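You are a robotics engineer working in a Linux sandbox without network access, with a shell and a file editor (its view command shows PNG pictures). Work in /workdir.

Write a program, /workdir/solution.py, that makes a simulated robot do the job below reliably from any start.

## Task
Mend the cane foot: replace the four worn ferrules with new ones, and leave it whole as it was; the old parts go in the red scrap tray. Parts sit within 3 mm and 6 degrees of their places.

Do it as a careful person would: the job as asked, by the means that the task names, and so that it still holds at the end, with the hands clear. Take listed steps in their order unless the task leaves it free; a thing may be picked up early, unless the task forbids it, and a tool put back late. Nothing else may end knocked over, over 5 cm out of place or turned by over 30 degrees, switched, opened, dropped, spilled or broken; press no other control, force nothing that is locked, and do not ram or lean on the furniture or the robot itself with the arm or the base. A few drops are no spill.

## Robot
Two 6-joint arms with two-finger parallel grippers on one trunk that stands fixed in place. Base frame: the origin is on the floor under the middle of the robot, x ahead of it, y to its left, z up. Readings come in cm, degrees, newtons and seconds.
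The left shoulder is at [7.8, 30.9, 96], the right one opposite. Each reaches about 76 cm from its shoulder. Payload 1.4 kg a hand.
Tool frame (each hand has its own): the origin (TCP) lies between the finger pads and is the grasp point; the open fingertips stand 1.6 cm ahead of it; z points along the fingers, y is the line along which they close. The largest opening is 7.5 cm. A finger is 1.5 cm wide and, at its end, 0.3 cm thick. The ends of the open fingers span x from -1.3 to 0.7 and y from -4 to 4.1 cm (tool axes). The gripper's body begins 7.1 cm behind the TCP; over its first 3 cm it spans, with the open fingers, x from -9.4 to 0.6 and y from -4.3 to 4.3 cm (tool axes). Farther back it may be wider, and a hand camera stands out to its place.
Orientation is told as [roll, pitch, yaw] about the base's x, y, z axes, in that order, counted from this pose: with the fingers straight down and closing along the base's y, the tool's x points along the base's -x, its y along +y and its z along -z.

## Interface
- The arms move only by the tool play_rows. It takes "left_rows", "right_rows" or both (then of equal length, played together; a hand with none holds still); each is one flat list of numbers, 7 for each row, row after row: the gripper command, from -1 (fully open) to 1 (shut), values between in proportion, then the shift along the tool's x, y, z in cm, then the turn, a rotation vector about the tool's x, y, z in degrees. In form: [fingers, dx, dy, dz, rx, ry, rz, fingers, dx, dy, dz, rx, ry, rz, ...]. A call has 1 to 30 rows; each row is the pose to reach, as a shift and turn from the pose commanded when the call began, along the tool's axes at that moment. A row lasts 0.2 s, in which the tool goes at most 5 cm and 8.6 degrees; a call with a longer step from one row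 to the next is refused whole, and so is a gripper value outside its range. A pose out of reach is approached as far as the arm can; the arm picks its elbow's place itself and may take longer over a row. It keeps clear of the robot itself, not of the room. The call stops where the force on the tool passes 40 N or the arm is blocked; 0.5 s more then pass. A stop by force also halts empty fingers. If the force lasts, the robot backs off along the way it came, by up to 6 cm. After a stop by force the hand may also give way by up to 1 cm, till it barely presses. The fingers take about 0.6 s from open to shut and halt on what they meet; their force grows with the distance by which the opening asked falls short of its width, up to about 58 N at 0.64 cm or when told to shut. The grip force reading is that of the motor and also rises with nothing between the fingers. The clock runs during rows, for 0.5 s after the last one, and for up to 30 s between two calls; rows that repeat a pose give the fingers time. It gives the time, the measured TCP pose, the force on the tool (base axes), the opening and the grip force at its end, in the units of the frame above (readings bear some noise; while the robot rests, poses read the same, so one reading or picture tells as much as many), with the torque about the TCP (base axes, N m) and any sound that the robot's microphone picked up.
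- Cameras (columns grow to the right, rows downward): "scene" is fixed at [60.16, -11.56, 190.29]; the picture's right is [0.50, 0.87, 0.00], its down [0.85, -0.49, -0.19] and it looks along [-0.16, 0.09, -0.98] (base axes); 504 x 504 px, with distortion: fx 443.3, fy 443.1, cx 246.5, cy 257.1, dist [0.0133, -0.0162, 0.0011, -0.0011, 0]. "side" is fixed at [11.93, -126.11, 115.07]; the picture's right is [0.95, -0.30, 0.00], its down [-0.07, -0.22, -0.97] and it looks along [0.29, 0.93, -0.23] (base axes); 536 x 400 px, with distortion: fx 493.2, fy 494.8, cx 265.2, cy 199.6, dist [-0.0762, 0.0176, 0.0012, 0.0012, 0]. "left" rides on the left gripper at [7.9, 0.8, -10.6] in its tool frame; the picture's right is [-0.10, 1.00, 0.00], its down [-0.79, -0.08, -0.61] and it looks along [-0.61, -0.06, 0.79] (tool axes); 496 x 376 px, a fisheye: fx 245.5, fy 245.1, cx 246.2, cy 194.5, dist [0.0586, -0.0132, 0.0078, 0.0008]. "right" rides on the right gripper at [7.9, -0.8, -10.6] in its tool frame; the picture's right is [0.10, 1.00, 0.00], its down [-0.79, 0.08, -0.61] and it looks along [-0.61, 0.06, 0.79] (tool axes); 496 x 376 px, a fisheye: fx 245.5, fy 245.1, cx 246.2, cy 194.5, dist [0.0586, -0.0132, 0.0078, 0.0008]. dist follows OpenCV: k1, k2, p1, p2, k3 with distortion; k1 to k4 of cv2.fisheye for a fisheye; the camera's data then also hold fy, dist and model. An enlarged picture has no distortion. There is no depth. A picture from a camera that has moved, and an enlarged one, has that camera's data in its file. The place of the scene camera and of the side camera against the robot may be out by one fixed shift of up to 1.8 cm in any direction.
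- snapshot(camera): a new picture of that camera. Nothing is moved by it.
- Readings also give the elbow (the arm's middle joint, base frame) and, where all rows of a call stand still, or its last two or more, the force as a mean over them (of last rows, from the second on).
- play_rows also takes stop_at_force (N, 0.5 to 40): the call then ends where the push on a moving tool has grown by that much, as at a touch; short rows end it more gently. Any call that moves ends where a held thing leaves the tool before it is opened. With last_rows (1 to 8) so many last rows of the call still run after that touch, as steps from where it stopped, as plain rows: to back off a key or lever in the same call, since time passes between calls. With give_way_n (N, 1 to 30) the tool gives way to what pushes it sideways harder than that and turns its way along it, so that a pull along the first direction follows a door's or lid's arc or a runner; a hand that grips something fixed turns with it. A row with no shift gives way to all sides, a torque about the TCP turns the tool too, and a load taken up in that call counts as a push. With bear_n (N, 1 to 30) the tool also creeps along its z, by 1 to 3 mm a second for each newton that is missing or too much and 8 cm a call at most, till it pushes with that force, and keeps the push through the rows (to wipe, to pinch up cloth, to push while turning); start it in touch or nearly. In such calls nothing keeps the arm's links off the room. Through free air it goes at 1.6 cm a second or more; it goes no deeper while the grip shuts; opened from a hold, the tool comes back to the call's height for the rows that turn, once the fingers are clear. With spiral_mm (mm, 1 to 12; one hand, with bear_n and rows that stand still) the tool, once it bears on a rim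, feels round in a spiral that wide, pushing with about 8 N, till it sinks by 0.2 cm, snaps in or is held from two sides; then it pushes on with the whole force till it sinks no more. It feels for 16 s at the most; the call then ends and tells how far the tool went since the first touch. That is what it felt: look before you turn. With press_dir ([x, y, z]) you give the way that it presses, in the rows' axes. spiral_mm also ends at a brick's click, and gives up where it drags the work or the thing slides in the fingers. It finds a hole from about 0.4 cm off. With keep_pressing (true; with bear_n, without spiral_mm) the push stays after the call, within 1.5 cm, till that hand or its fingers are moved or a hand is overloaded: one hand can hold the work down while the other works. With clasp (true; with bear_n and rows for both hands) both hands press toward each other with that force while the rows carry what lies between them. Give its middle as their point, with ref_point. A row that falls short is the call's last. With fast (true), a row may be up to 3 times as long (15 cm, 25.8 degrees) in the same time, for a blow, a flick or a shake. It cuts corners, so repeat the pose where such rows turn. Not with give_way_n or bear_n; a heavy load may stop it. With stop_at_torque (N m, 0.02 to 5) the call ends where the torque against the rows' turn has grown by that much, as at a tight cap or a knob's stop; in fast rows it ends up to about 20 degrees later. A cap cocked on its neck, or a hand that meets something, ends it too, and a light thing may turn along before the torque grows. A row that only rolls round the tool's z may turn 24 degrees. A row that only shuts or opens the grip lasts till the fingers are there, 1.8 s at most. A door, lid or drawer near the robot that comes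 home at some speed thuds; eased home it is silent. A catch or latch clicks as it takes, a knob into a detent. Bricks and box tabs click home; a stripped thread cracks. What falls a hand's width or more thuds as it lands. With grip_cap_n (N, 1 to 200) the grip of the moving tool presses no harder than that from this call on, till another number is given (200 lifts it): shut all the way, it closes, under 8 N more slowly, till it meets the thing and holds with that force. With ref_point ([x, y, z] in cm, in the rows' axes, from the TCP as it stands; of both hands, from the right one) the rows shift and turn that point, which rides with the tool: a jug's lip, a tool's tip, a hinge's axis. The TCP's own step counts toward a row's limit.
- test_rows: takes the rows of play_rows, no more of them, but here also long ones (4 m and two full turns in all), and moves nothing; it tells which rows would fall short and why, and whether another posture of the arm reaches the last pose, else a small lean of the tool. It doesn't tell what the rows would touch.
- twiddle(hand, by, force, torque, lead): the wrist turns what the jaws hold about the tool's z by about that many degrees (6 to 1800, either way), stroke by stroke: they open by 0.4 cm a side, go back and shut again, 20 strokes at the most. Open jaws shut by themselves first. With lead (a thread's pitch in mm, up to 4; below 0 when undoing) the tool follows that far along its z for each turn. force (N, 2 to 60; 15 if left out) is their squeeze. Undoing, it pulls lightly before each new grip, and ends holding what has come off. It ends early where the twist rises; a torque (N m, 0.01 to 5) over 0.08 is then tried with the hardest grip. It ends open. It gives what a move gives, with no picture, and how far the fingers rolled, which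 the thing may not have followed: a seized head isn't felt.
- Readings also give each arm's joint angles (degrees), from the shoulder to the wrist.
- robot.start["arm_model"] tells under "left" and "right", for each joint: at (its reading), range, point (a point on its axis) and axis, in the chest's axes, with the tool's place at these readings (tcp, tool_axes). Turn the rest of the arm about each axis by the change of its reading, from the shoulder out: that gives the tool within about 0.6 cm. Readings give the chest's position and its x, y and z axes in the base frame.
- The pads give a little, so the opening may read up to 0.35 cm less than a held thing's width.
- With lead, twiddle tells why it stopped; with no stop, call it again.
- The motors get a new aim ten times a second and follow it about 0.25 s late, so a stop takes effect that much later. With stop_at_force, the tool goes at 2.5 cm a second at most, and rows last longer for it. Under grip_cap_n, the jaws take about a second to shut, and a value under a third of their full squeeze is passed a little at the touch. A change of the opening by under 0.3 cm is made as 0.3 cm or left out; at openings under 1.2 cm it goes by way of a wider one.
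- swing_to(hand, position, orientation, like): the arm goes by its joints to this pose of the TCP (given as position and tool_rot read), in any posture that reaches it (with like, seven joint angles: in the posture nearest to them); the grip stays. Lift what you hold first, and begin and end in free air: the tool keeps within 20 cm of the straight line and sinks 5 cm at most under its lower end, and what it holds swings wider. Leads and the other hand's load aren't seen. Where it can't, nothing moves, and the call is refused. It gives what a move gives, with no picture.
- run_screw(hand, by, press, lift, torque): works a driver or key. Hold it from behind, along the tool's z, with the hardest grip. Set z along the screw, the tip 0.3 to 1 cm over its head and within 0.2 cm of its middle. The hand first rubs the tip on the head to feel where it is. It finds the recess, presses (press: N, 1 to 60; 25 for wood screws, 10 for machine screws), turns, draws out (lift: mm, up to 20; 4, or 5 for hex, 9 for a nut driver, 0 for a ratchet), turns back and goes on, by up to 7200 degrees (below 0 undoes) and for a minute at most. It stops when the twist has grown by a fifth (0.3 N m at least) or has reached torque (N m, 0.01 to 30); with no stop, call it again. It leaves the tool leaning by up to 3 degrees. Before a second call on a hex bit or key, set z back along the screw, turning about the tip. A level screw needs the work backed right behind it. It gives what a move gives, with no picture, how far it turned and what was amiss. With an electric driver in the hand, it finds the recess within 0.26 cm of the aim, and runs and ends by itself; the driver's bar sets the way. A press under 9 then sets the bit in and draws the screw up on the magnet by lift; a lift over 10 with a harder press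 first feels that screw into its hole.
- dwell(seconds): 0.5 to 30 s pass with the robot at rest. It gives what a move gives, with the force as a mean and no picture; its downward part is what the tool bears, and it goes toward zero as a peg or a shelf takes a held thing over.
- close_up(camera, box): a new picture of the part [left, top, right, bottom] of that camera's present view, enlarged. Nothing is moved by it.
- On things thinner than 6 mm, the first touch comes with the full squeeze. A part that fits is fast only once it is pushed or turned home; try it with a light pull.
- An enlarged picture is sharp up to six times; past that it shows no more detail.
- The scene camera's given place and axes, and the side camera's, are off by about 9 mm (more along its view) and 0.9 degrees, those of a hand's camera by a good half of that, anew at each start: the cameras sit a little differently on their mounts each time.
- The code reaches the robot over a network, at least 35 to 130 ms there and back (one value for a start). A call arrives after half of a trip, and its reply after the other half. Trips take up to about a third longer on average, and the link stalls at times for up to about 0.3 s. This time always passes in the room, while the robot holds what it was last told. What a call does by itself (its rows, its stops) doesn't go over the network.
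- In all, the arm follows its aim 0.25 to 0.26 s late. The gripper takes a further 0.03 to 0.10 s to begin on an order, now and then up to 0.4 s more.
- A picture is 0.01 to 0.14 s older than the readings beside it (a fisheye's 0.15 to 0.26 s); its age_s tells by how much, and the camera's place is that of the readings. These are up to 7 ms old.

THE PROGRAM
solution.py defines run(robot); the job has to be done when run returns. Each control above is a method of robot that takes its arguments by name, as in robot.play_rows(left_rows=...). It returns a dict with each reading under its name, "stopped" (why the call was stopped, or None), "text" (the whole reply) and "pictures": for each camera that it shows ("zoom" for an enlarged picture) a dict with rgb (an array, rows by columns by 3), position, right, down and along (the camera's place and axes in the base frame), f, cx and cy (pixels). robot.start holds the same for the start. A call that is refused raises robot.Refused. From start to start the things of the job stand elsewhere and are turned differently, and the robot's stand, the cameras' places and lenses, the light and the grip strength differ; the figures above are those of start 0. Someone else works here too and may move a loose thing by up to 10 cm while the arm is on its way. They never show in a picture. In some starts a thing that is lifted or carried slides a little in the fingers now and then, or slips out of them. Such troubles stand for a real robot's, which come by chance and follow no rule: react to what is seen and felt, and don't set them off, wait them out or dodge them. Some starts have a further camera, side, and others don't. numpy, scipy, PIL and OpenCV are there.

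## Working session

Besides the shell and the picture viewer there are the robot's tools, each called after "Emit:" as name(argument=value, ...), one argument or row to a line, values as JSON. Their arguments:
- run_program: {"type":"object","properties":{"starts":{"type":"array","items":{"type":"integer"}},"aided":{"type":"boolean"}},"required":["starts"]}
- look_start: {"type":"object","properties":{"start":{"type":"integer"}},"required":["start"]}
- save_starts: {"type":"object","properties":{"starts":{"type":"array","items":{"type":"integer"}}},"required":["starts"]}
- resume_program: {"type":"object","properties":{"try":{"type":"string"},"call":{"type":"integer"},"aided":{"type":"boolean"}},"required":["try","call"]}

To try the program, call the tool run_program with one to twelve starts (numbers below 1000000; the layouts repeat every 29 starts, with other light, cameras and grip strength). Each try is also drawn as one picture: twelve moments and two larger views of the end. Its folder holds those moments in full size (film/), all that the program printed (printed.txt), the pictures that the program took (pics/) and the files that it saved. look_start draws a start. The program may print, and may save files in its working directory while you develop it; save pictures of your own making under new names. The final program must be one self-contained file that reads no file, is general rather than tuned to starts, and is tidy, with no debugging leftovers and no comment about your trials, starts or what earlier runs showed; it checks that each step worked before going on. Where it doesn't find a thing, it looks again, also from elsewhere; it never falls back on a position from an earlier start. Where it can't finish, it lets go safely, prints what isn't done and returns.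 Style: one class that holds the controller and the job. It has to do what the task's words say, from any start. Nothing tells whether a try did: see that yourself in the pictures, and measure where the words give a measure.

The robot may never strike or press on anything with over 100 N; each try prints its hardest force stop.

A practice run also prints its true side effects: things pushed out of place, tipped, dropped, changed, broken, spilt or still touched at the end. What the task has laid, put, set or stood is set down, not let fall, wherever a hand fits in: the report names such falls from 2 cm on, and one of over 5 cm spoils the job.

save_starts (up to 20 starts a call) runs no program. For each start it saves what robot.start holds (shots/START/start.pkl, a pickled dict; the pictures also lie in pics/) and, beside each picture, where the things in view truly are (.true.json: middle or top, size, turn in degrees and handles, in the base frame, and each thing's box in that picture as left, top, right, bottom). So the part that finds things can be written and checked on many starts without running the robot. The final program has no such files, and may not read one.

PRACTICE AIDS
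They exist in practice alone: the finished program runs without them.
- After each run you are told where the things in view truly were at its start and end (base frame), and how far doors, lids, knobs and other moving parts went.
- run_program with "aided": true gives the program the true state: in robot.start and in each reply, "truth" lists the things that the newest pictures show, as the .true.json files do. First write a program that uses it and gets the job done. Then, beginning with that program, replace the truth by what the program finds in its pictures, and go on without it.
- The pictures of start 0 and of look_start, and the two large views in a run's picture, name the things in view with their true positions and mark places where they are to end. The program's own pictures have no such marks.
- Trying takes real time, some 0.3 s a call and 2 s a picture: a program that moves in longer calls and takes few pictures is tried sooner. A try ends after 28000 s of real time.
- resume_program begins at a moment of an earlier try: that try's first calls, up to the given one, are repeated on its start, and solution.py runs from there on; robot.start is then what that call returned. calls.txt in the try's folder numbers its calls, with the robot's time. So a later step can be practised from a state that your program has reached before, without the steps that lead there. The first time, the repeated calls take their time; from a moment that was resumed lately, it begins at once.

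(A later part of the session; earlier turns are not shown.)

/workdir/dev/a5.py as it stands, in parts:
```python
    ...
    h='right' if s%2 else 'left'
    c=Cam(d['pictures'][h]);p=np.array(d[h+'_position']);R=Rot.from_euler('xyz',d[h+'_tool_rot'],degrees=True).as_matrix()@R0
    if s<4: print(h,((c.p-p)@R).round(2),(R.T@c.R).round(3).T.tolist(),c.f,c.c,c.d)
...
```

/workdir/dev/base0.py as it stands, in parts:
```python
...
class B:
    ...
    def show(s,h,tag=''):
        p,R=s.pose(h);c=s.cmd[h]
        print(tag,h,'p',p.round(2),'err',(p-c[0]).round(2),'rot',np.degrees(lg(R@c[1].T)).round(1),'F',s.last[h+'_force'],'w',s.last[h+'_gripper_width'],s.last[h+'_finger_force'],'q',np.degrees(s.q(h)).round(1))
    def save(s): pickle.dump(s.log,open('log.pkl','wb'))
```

View /workdir/dev/m1.png

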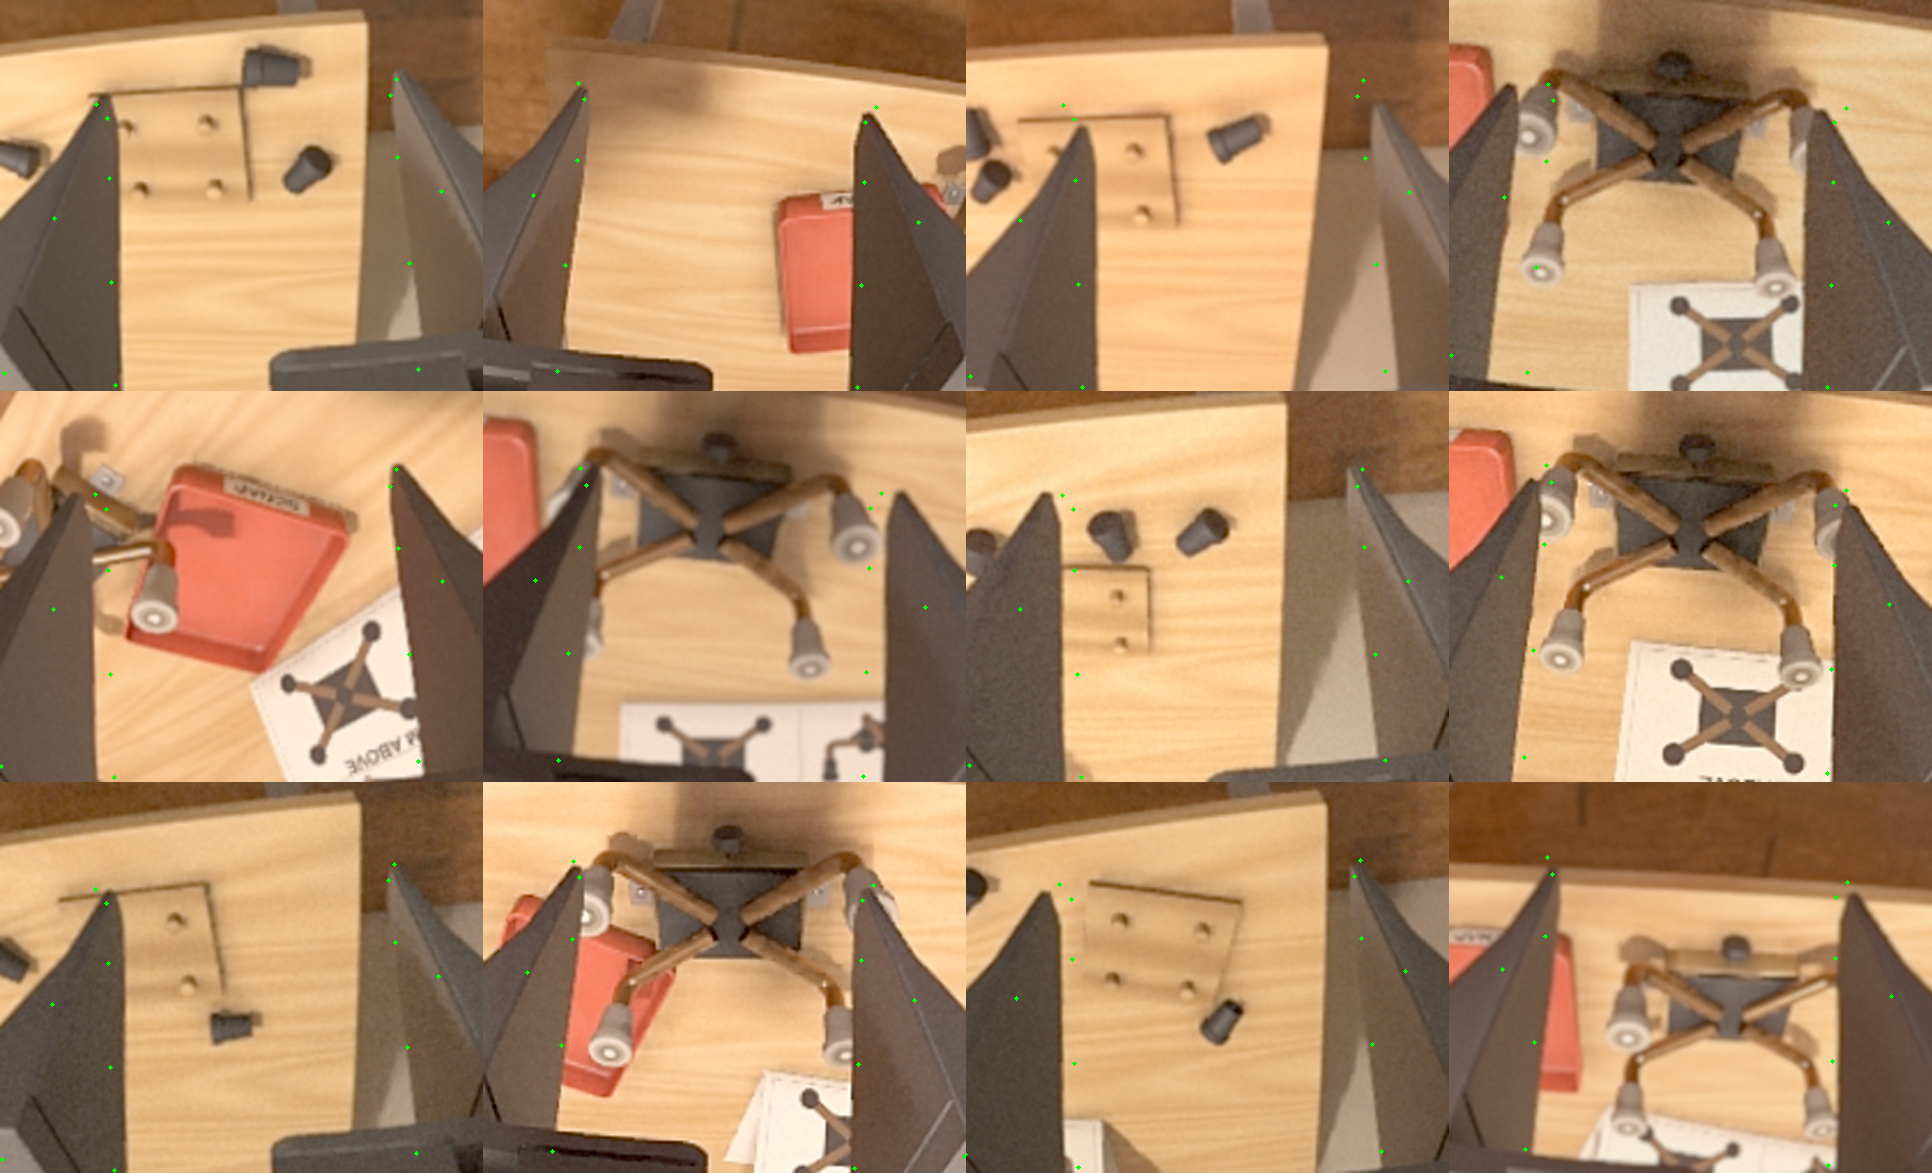

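```bash
cd /workdir; mkdir -p src; cat > src/a_geom.py <<'E'
"""Mend a four-legged cane foot: pull off the worn ferrules, scrap them, push on new ones.

Lengths are in cm and angles in radians, unless a name or comment says degrees.
A ferrule's axis points from its open mouth to its head.
"""
from types import SimpleNamespace as Record

import cv2
import numpy as np
from scipy.optimize import least_squares
from scipy.spatial.transform import Rotation

HANDS = ("left", "right")
UP = np.array([0.0, 0.0, 1.0])
FINGERS_DOWN = np.diag([-1.0, 1.0, -1.0])
rad = np.radians

# The parts. A solid is a list of convex pieces, each a list of (radius, place along the axis).
FERRULE = ([(1.2, -2.0), (1.4, 0.85)], [(1.4, 0.85), (1.6, 1.05), (1.6, 1.85), (1.45, 2.0)])
ROD = ([(0.8, -3.6), (0.8, 0.0)],)      # the straight end of a leg, from its top down


# ---------------------------------------------------------------- geometry

def unit(v):
    v = np.asarray(v, float)
    return v / (np.linalg.norm(v, axis=-1, keepdims=True) + 1e-12)


def turn(vector):
    """Rotation matrices of rotation vectors."""
    vector = np.asarray(vector, float)
    return Rotation.from_rotvec(vector.reshape(-1, 3)).as_matrix().reshape(vector.shape[:-1] + (3, 3))


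def turn_vector(matrix):
    return Rotation.from_matrix(matrix).as_rotvec()


def turn_between(a, b):
    """The smallest rotation that takes direction a to direction b."""
    return turn(unit(np.cross(a, b)) * angle_between(a, b))


def angle_between(a, b):
    return np.arccos(np.clip(np.sum(unit(a) * unit(b), axis=-1), -1, 1))


def frame_along(axis):
    """A rotation whose third column is the axis."""
    first = unit(np.cross(UP if abs(axis[2]) < 0.9 else [1.0, 0, 0], axis))
    return np.stack([first, np.cross(axis, first), axis], axis=1)


def heading(angle):
    angle = np.asarray(angle, float)
    return np.stack([np.cos(angle), np.sin(angle), 0 * angle], axis=-1)


def tool_rotation(azimuth, tilt, lean=0.0):
    """Fingers pointing down, tipped by tilt toward the azimuth, then leant sideways about that direction."""
    azimuth, tilt, lean = (np.asarray(a, float)[..., None] for a in np.broadcast_arrays(azimuth, tilt, lean))
    return turn(azimuth * UP) @ turn(lean * [1, 0, 0]) @ turn(tilt * [0, -1, 0]) @ FINGERS_DOWN


def grid(*values):
    """Every combination of the values, as one flat array for each."""
    return [a.ravel() for a in np.meshgrid(*values, indexing="ij")]


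# ---------------------------------------------------------------- cameras

def view_of(picture):
    u, _, v = np.linalg.svd(np.array([picture["right"], picture["down"], picture["along"]], float).T)
    return Record(rgb=np.asarray(picture["rgb"]), pos=np.array(picture["position"], float), rot=u @ v,
                  f=np.array([picture["f"], picture.get("fy", picture["f"])], float),
                  c=np.array([picture["cx"], picture["cy"]], float),
                  model=picture.get("model"), dist=picture.get("dist"), slopes={})


def distort(view, xy):
    """From the ideal image plane to the lens's."""
    r2 = np.sum(xy ** 2, axis=-1, keepdims=True)
    if view.model == "fisheye":
        r = np.sqrt(r2) + 1e-9
        t = np.arctan(r)
        return xy * t / r * np.polyval([*view.dist[::-1], 1.0], t * t)
    if view.model == "radial":
        k1, k2, p1, p2, k3 = view.dist
        r2 = np.minimum(r2, 1.5)
        slant = 2 * (xy[..., :1] * p2 + xy[..., 1:] * p1)
        return xy * (np.polyval([k3, k2, k1, 1.0], r2) + slant) + r2 * [p2, p1]
    return xy


def project(view, points):
    local = (np.asarray(points, float) - view.pos) @ view.rot
    return distort(view, local[..., :2] / np.maximum(local[..., 2:], 1e-3)) * view.f + view.c


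def on_level(view, pixels, height):
    """Where the rays through these pixels meet a level plane."""
    goal = (np.asarray(pixels, float) - view.c) / view.f
    xy = goal.copy()
    for _ in range(20):
        xy = xy + (goal - distort(view, xy))
    ray = np.concatenate([xy, np.ones_like(xy[..., :1])], axis=-1) @ view.rot.T
    return view.pos + ray * (height - view.pos[2]) / ray[..., 2:]


def in_picture(view, pixels, margin=2):
    height, width = view.rgb.shape[:2]
    return np.all((pixels > margin) & (pixels < np.array([width, height]) - 1 - margin), axis=-1)


def sample(image, pixels):
    """Interpolated values of an image at an array of pixels."""
    flat = np.asarray(pixels, np.float32).reshape(-1, 2)
    padded = np.resize(flat, (-(-len(flat) // 1000), 1000, 2))
    values = cv2.remap(image, padded, None, cv2.INTER_LINEAR, borderMode=cv2.BORDER_CONSTANT)
    return values.reshape((-1,) + image.shape[2:])[:len(flat)].reshape(pixels.shape[:-1] + image.shape[2:])


def tones(rgb):
    """Log brightness, and warmth (log of red over blue), which shadows hardly lower."""
    rgb = rgb.astype(np.float32) + 10
    return np.dstack([np.log(rgb.mean(axis=2)), np.log(rgb[..., 0] / rgb[..., 2])])


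# ---------------------------------------------------------------- fitting outlines to pictures

def solid_outline(solid, count=130, floor=-np.inf):
    """An outline function for a turned solid: points on its silhouette, and outward normals in the picture.

    Whatever lies lower along the axis than floor is left out."""
    angles = np.linspace(0, 2 * np.pi, 96, endpoint=False)
    pieces = [np.concatenate([r * heading(angles) + s * UP for r, s in rings]) for rings in solid]

    def outline(view, pos, rot):
        hulls = []
        for piece in pieces:
            pixels = project(view, pos + piece @ rot.T)
            order = cv2.convexHull(pixels.astype(np.float32), returnPoints=False).ravel()
            order = np.append(order, order[0])
            hulls.append((piece[order], pixels[order]))
        spacing = sum(np.linalg.norm(np.diff(p, axis=0), axis=1).sum() for _, p in hulls) / count
        points, normals = [], []
        for k, (corners, pixels) in enumerate(hulls):
            steps = np.diff(pixels, axis=0)
            run = np.r_[0, np.cumsum(np.linalg.norm(steps, axis=1))]
            at = np.arange(spacing / 2, run[-1], spacing)
            side = np.searchsorted(run, at) - 1
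            part = ((at - run[side]) / (run[side + 1] - run[side]))[:, None]
            point = corners[side] + part * (corners[side + 1] - corners[side])
            pixel = pixels[side] + part * steps[side]
            normal = unit(steps[side, ::-1] * [1, -1])
            normal *= np.sign(np.sum(normal * (pixel - pixels.mean(axis=0)), axis=1))[:, None]
            keep = point[:, 2] > floor
            for _, other in hulls[:k] + hulls[k + 1:]:
                other = other.astype(np.float32)
                keep &= [cv2.pointPolygonTest(other, (float(u), float(v)), True) < -1 for u, v in pixel]
            points.append(point[keep])
            normals.append(normal[keep])
        return pos + np.concatenate(points) @ rot.T, np.concatenate(normals)

    return outline


def line_outline(lines, spacing=0.2):
    """An outline function for fixed polylines; outward is to the left of their way in the picture."""
    starts, ways = [], []
    for line in lines:
        for a, b in zip(line[:-1], line[1:]):
            count = max(1, round(np.linalg.norm(b - a) / spacing))
            starts += [a + (b - a) * (k + 0.5) / count for k in range(count)]
            ways += [unit(b - a)] * count
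    starts, ways = np.array(starts), np.array(ways)

    def outline(view, pos, rot):
        points = pos + starts @ rot.T
        along = project(view, points + 0.01 * ways @ rot.T) - project(view, points)
        return points, unit(along[:, ::-1] * [1, -1])

    return outline


def edge_strength(view, pixels, normals, blur, shade):
    """How much the picture looks like the rim of a thing of that shade at each pixel, from about 0 to 1."""
    blur = 2 ** (round(2 * np.log2(blur)) / 2)
    if blur not in view.slopes:
        smooth = cv2.GaussianBlur(tones(view.rgb), (0, 0), blur) * np.float32(2.5 * blur / 8)
        view.slopes[blur] = np.dstack([cv2.Sobel(smooth, -1, 1, 0), cv2.Sobel(smooth, -1, 0, 1)])
    slopes = sample(view.slopes[blur], pixels)
    nx, ny = normals[:, :1].astype(np.float32), normals[:, 1:].astype(np.float32)
    across = slopes[..., :2] * nx + slopes[..., 2:] * ny
    along = np.abs(slopes[..., :2] * ny - slopes[..., 2:] * nx)
    light, warm = across[..., 0], across[..., 1]
    if shade == "black":
        step = light + 1.5 * warm
    elif shade == "grey":
        step = np.abs(light) + np.maximum(2.5 * warm, -warm)
    else:
        step = 1.5 * np.abs(light) + 1.5 * np.abs(warm)
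    return np.maximum(np.tanh((step - 0.7 * (along[..., 0] + along[..., 1])) / 0.6), -0.2)


def linearise(view, outline, pos, rot, basis, hidden):
    """The outline's visible pixels, their normals, and how they move with each column of the basis."""
    points, normals = outline(view, pos, rot)
    pixels = project(view, points)
    seen = in_picture(view, pixels, 3)
    if hidden is not None:
        seen &= sample(hidden, pixels) < 0.5
    points, normals, pixels = points[seen], normals[seen], pixels[seen]
    moves = basis[:3].T[:, None] + np.cross(basis[3:].T[:, None], points - pos)
    return pixels, normals, (project(view, points + 0.01 * moves) - pixels) / 0.01, seen.mean()


def fit_outline(view, outline, pos, rot, spread, lean, shade, hidden=None, tries=3):
    """The pose near (pos, rot) at which the outline best follows the picture's edges.

    spread (cm) and lean (radians) tell how unsure the given pose is along and about the base axes.
    hidden masks what covers the thing. The result's score is about 1 for a crisp, whole outline."""
    rng = np.random.default_rng(0)
    basis = np.diag(np.r_[np.broadcast_to(spread, 3), np.broadcast_to(lean, 3)])

    def posed(z):
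        change = basis @ z
        return pos + change[:3], turn(change[3:]) @ rot

    def search(z, offsets, blur):
        pixels, normals, motion, _ = linearise(view, outline, *posed(z), basis, hidden)
        if len(pixels) < 12:
            return z + offsets, np.full(len(offsets), -1.0), np.zeros((len(offsets), 2))
        some = slice(None, None, max(1, len(pixels) // 50))
        moved = (offsets @ motion[:, some].reshape(6, -1)).reshape(len(offsets), -1, 2)
        score = edge_strength(view, pixels[some] + moved, normals[some], blur, shade).mean(axis=1)
        return z + offsets, score - 0.006 * np.sum((z + offsets) ** 2, axis=1), moved.mean(axis=1)

    pixels, _, motion, _ = linearise(view, outline, pos, rot, basis, hidden)
    best = Record(pos=pos, rot=rot, score=0.0, rank=-1.0, seen=0.0)
    if len(pixels) < 12:
        return best
    reach = np.sqrt(np.mean(np.sum(motion ** 2, axis=2), axis=1)) + 1e-6
    coarse = float(np.clip(reach.max() / 7, 1.5, np.ptp(pixels, axis=0).max() / 18 + 1.5))
    wide = np.where(reach > 0.6 * reach.max(), 1.5, 0.9)
    zs, scores, shifts = search(np.zeros(6), rng.normal(size=(7000, 6)) * wide, coarse)
    for _ in range(tries):
        first = int(np.argmax(scores))
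        scores[np.linalg.norm(shifts - shifts[first], axis=1) < 3 * coarse] = -9
        z, cloud = zs[first], np.diag(np.minimum(1.0, 2.5 * coarse / reach))
        for blur in np.geomspace(coarse, 1.4, 5):
            tried, score, _ = search(z, rng.normal(size=(500, len(cloud))) @ cloud, blur)
            elite = tried[np.argsort(-score)[:25]]
            z = elite[:8].mean(axis=0)
            cloud = np.vstack([(elite - z) / 4, np.diag(np.minimum(0.3, 0.3 * blur / reach))])
        for width in (4.0, 3.0, 2.0, 2.0):
            z = z + snap_to_edges(view, *linearise(view, outline, *posed(z), basis, hidden)[:3], z, width, shade)
        pixels, normals, _, seen = linearise(view, outline, *posed(z), basis, hidden)
        if len(pixels) >= 12:
            score = float(edge_strength(view, pixels, normals, 1.4, shade).mean())
            if score - 0.004 * z @ z > best.rank:
                best = Record(pos=posed(z)[0], rot=posed(z)[1], score=score, rank=score - 0.004 * z @ z, seen=seen)
    return best


def snap_to_edges(view, pixels, normals, motion, z, width, shade):
    """One least-squares step that lays the outline on the nearest edges, to a fraction of a pixel."""
    if len(pixels) < 12:
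        return np.zeros(6)
    offsets = np.arange(-width - 1, width + 1.01, 0.5)
    line = pixels + offsets[:, None, None] * normals
    smooth = cv2.GaussianBlur(view.rgb.astype(np.float32), (0, 0), 1.0)
    slope = np.linalg.norm(sample(smooth, line + 0.5 * normals) - sample(smooth, line - 0.5 * normals), axis=2)
    peak = np.argmax(slope[1:-1] * np.exp(-0.5 * (offsets[1:-1, None] / width) ** 2), axis=0) + 1
    column = np.arange(len(pixels))
    before, top, after = (slope[peak + k, column] for k in (-1, 0, 1))
    found = offsets[peak] + 0.5 * np.clip((after - before) / (2 * (2 * top - before - after) + 1e-6), -1, 1)
    trust = np.clip(edge_strength(view, line[peak, column], normals, 1.4, shade), 0, 1) * 40 / len(pixels)
    trust *= top >= np.maximum(before, after) - 0.5
    slopes = np.sum(motion * normals, axis=2).T
    step = np.zeros(6)
    for scale in (width, width / 2, width / 3, width / 3):
        weight = 4 * trust / (1 + ((found - slopes @ step) / scale) ** 2) ** 2
        step = np.linalg.solve(slopes.T * weight @ slopes + np.eye(6), slopes.T @ (weight * found) - z)
    return step
E
cat > dev/vis.py <<'E'
import sys,pickle,time
sys.path.insert(0,'/workdir/src')
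from a_geom import *
np.set_printoptions(suppress=True,linewidth=200,precision=2)
def draw(view,items,scale=1,gamma=.7,crop=None):
    im=(255*(view.rgb/255.)**gamma).astype(np.uint8)
    im=cv2.resize(im,None,fx=scale,fy=scale,interpolation=cv2.INTER_CUBIC)
    for o,pos,rot,col in items:
        P,n=o(view,pos,rot)
        for u in (project(view,P)+.5)*scale-.5: cv2.circle(im,tuple(int(round(v*8)) for v in np.clip(u,-1e4,1e4)),8,col,-1,cv2.LINE_AA,3)
    if crop: im=im[int(crop[1]*scale):int(crop[3]*scale),int(crop[0]*scale):int(crop[2]*scale)]
    return im
def sheet(ims,cols,out='/workdir/dev/m1.png'):
    h=max(i.shape[0] for i in ims);w=max(i.shape[1] for i in ims);rows=-(-len(ims)//cols)
    M=np.zeros((rows*h,cols*w,3),np.uint8)
    for k,i in enumerate(ims): M[k//cols*h:k//cols*h+i.shape[0],k%cols*w:k%cols*w+i.shape[1]]=i
    cv2.imwrite(out,M[...,::-1])
def label(im,t,y=14):
    cv2.putText(im,t,(3,y),0,.45,(0,0,0),3);cv2.putText(im,t,(3,y),0,.45,(255,255,0),1);return im
E
cat > dev/a6.py <<'E'
from vis import *
L=pickle.load(open('/workdir/runs/005_start0/log.pkl','rb'))
pics=[e for e in L if e[0]=='pic']
F=solid_outline(FERRULE);RO=solid_outline(ROD,floor=-3.5)
ims=[]
for i,o,p,sp in [(1,F,(42.5,-31.5,84.4),.6),(2,F,(42.5,-31.5,84.4),.6),(5,F,(42.5,-31.5,84.4),.6),(7,F,(54.5,-31.5,84.4),.8),(7,RO,(42.5,-31.5,85.2),.6),(7,F,(42.8,-31.6,92.1),.6),(8,F,(42.5,-14.5,84.4),1.5),(8,RO,(42.5,-31.5,85.2),1.5)]:
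    v=view_of(pics[i][3]);t=time.time()
    r=fit_outline(v,o,np.array(p),np.eye(3),sp,rad(4),'grey' if o is F else 'any')
    print(i,r.pos,r.rot[:,2],round(r.score,2),round(time.time()-t,2))
    ims.append(draw(v,[(o,r.pos,r.rot,(0,255,0))]))
sheet(ims,4)
E
cd dev; python3 a6.py
```

```text
1 [ 42.83 -31.83  83.4 ] [ 0.01 -0.03  1.  ] 0.87 0.22
2 [ 42.46 -31.71  83.24] [-0.01 -0.03  1.  ] 0.92 0.2
5 [ 42.52 -31.82  83.15] [ 0.02 -0.03  1.  ] 0.94 0.19
7 [ 54.23 -31.56  82.74] [-0.02 -0.03  1.  ] 0.74 0.2
7 [ 42.36 -31.61  85.01] [ 0.06 -0.03  1.  ] 0.71 0.16
7 [ 42.93 -31.9   90.83] [-0.02 -0.02  1.  ] 0.98 0.14
8 [ 42.82 -14.3   83.86] [-0.02 -0.06  1.  ] 0.89 0.18
8 [ 43.1  -30.62  84.33] [-0.03 -0.03  1.  ] 0.89 0.14
```

View /workdir/dev/m1.png

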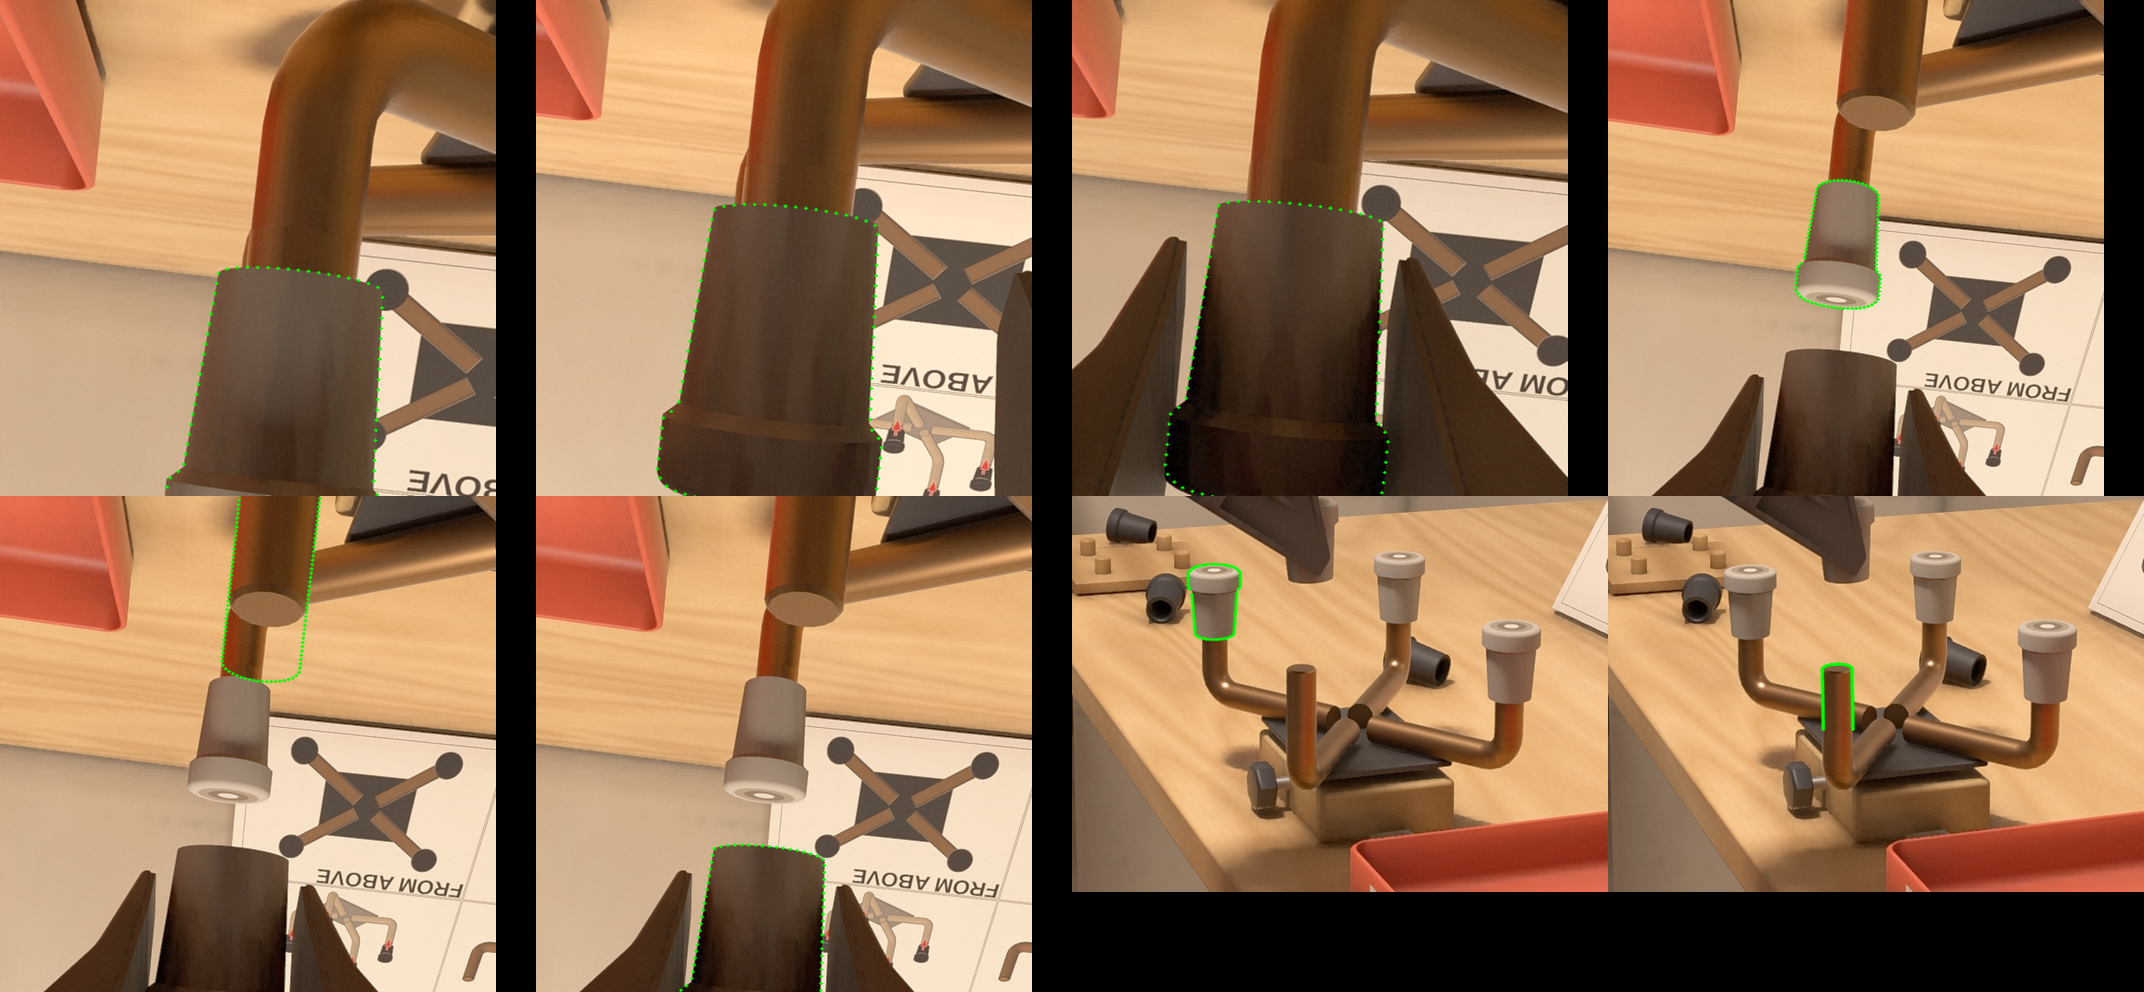

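```bash
cd /workdir/dev; cat > a7.py <<'E'
from vis import *
data=[]
for s in range(40):
    d=pickle.load(open(f'/workdir/shots/{s}/start.pkl','rb'))
    for h in HANDS:
        v=view_of(d['pictures'][h]);p=np.array(d[h+'_position']);R=Rotation.from_euler('xyz',d[h+'_tool_rot'],degrees=True).as_matrix()@FINGERS_DOWN
        v.pos=(v.pos-p)@R;v.rot=R.T@v.rot;data.append((s,h,v,d[h+'_gripper_width']/2))
print(np.mean([v.pos for s,h,v,g in data if h=='left'],0),np.mean([v.pos for s,h,v,g in data if h=='right'],0),np.std([v.pos for s,h,v,g in data if h=='right'],0))
# vertices: x, offset from pad face, z ; from the inner root over the tip to the outer root
V=np.array([(-4.5,0,-3.8),(-2.9,0,-1.7),(-1.2,0,.4),(-.1,0,1.6),(.55,0,1.3),(.55,.3,1.3),(.7,.6,-.5),(.7,1.0,-2.2),(.7,1.7,-3.8)],float)
def lines(V,g):
    a=V+[0,g,0];b=a*[1,-1,1]
    return [a,b[::-1]]
poses={}
for it in range(4):
    res=[]
    for s,h,v,g in data:
        o=line_outline(lines(V,g))
        if it in(0,2): 
            r=fit_outline(v,o,np.zeros(3),np.eye(3),.4,rad(.5),'black',tries=2);poses[s,h]=r
        r=poses[s,h]
    # joint refinement of vertices
    obs=[]
    for s,h,v,g in data:
        r=poses[s,h]
        if r.score<.5: continue
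        sm=cv2.GaussianBlur(v.rgb.astype(np.float32),(0,0),.8)
        for sg in(1,-1):
            for k in range(len(V)-1):
                for f in np.linspace(.15,.85,4):
                    P=lambda f:r.pos+r.rot@((V[k]*(1-f)+V[k+1]*f+[0,g,0])*[1,sg,1])
                    u=project(v,P(f));n=unit((project(v,P(f+.01))-u)[::-1]*[1,-1])*sg
                    off=np.arange(-4,4.1,.25);ln=u+off[:,None]*n
                    sl=(sample(sm,ln+.5*n)-sample(sm,ln-.5*n)).sum(1)
                    j=sl.argmax()
                    if sl[j]>35 and 0<j<len(off)-1: obs.append((data.index((s,h,v,g)) if False else 2*s+(h=='right'),sg,k,f,ln[j],n))
    idx=np.array([o[0] for o in obs]);sg=np.array([o[1] for o in obs]);K=np.array([o[2] for o in obs]);f=np.array([o[3] for o in obs])[:,None];U=np.array([o[4] for o in obs]);N=np.array([o[5] for o in obs])
    free=[(0,0),(1,0),(2,0),(3,0),(4,2),(5,1),(5,2),(6,1),(7,1),(8,1)]
    from scipy.sparse import lil_matrix
    def mk(x):
        W=V.copy()
        for (a,b),y in zip(free,x): W[a,b]+=y
        return W
    def fun(x):
        W=mk(x[:10]);T=x[10:].reshape(-1,6);out=np.zeros(len(obs))
        X=(W[K]*(1-f)+W[K+1]*f+[0,3.745,0]);X[:,1]*=sg
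        X=T[idx,:3]+np.einsum('nij,nj->ni',turn(T[idx,3:]),X)
        for hh in (0,1):
            m=idx%2==hh
            cp=np.array([d[2].pos for d in data])[idx[m]];cr=np.array([d[2].rot for d in data])[idx[m]]
            l=np.einsum('ni,nij->nj',X[m]-cp,cr);v=data[hh][2]
            out[m]=np.sum((distort(v,l[:,:2]/l[:,2:])*v.f+v.c-U[m])*N[m],1)
        return np.r_[out,(T/np.r_[.4,.4,.4,.01,.01,.01]).ravel()*.5]
    x0=np.r_[np.zeros(10),np.concatenate([np.r_[poses[s,h].pos,turn_vector(poses[s,h].rot)] for s,h,v,g in data])]
    S=lil_matrix((len(obs)+480,490));S[:len(obs),:10]=1
    for j in range(6): S[np.arange(len(obs)),10+6*idx+j]=1
    S[len(obs)+np.arange(480),10+np.arange(480)]=1
    r=least_squares(fun,x0,jac_sparsity=S,loss='soft_l1',f_scale=.7,x_scale='jac',max_nfev=25)
    V=mk(r.x[:10]);T=r.x[10:].reshape(-1,6)
    for (s,h,v,g),t in zip(data,T): poses[s,h].pos=t[:3];poses[s,h].rot=turn(t[3:])
    print(it,len(obs),np.median(abs(r.fun[:len(obs)])).round(2),V.round(2).tolist(),'mean',T.mean(0)[:3],np.degrees(T.mean(0)[3:]),'sd',T.std(0)[:3],np.degrees(T.std(0)[3:]))
print(np.array([poses[s,h].score for s,h,v,g in data]))
sheet([draw(v,[(line_outline(lines(V,g)),poses[s,h].pos,poses[s,h].rot,(0,255,0))],2,crop=(110,130,380,280)) for s,h,v,g in data[:12]],4)
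E
python3 a7.py
```

```text
[  7.96   0.77 -10.61] [  7.96  -0.79 -10.64] [0.09 0.08 0.02]
0 4049 0.23 [[-4.41, 0.0, -3.8], [-3.04, 0.0, -1.7], [-1.65, 0.0, 0.4], [-0.35, 0.0, 1.6], [0.55, 0.0, 1.34], [0.55, 0.24, 1.33], [0.7, 0.37, -0.5], [0.7, 0.86, -2.2], [0.7, 1.55, -3.8]] mean [ 0.15 -0.06 -0.01] [ 0.11 -0.21  0.1 ] sd [0.46 0.34 0.48] [0.39 0.33 0.33]
1 4074 0.22 [[-4.4, 0.0, -3.8], [-3.02, 0.0, -1.7], [-1.61, 0.0, 0.4], [-0.45, 0.0, 1.6], [0.55, 0.0, 1.43], [0.55, 0.26, 1.41], [0.7, 0.42, -0.5], [0.7, 0.89, -2.2], [0.7, 1.61, -3.8]] mean [ 0.12 -0.06 -0.04] [ 0.09 -0.18  0.09] sd [0.46 0.34 0.48] [0.38 0.33 0.38]
2 4067 0.22 [[-4.42, 0.0, -3.8], [-3.04, 0.0, -1.7], [-1.63, 0.0, 0.4], [-0.5, 0.0, 1.6], [0.55, 0.0, 1.46], [0.55, 0.26, 1.44], [0.7, 0.42, -0.5], [0.7, 0.9, -2.2], [0.7, 1.63, -3.8]] mean [ 0.12 -0.06 -0.06] [ 0.1  -0.21  0.08] sd [0.46 0.34 0.49] [0.38 0.35 0.37]
3 4083 0.22 [[-4.43, 0.0, -3.8], [-3.04, 0.0, -1.7], [-1.64, 0.0, 0.4], [-0.51, 0.0, 1.6], [0.55, 0.0, 1.49], [0.55, 0.27, 1.48], [0.7, 0.43, -0.5], [0.7, 0.92, -2.2], [0.7, 1.64, -3.8]] mean [ 0.11 -0.06 -0.09] [ 0.09 -0.19  0.09] sd [0.46 0.34 0.48] [0.37 0.39 0.41]
[0.68 0.71 0.83 0.83 0.69 0.75 0.79 0.77 0.7  0.8  0.84 0.81 0.65 0.74 0.87 0.82 0.66 0.78 0.69 0.72 0.69 0.84 0.68 0.84 0.8  0.68 0.63 0.8  0.67 0.61 0.74 0.82 0.69 0.84 0.69 0.79 0.7  0.84 0.69
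 0.8  0.63 0.76 0.84 0.91 0.63 0.83 0.64 0.8  0.63 0.72 0.62 0.84 0.82 0.85 0.66 0.79 0.73 0.84 0.63 0.73 0.78 0.84 0.67 0.81 0.61 0.74 0.79 0.78 0.86 0.82 0.7  0.81 0.78 0.8  0.8  0.8  0.72 0.8
 0.77 0.8 ]
```

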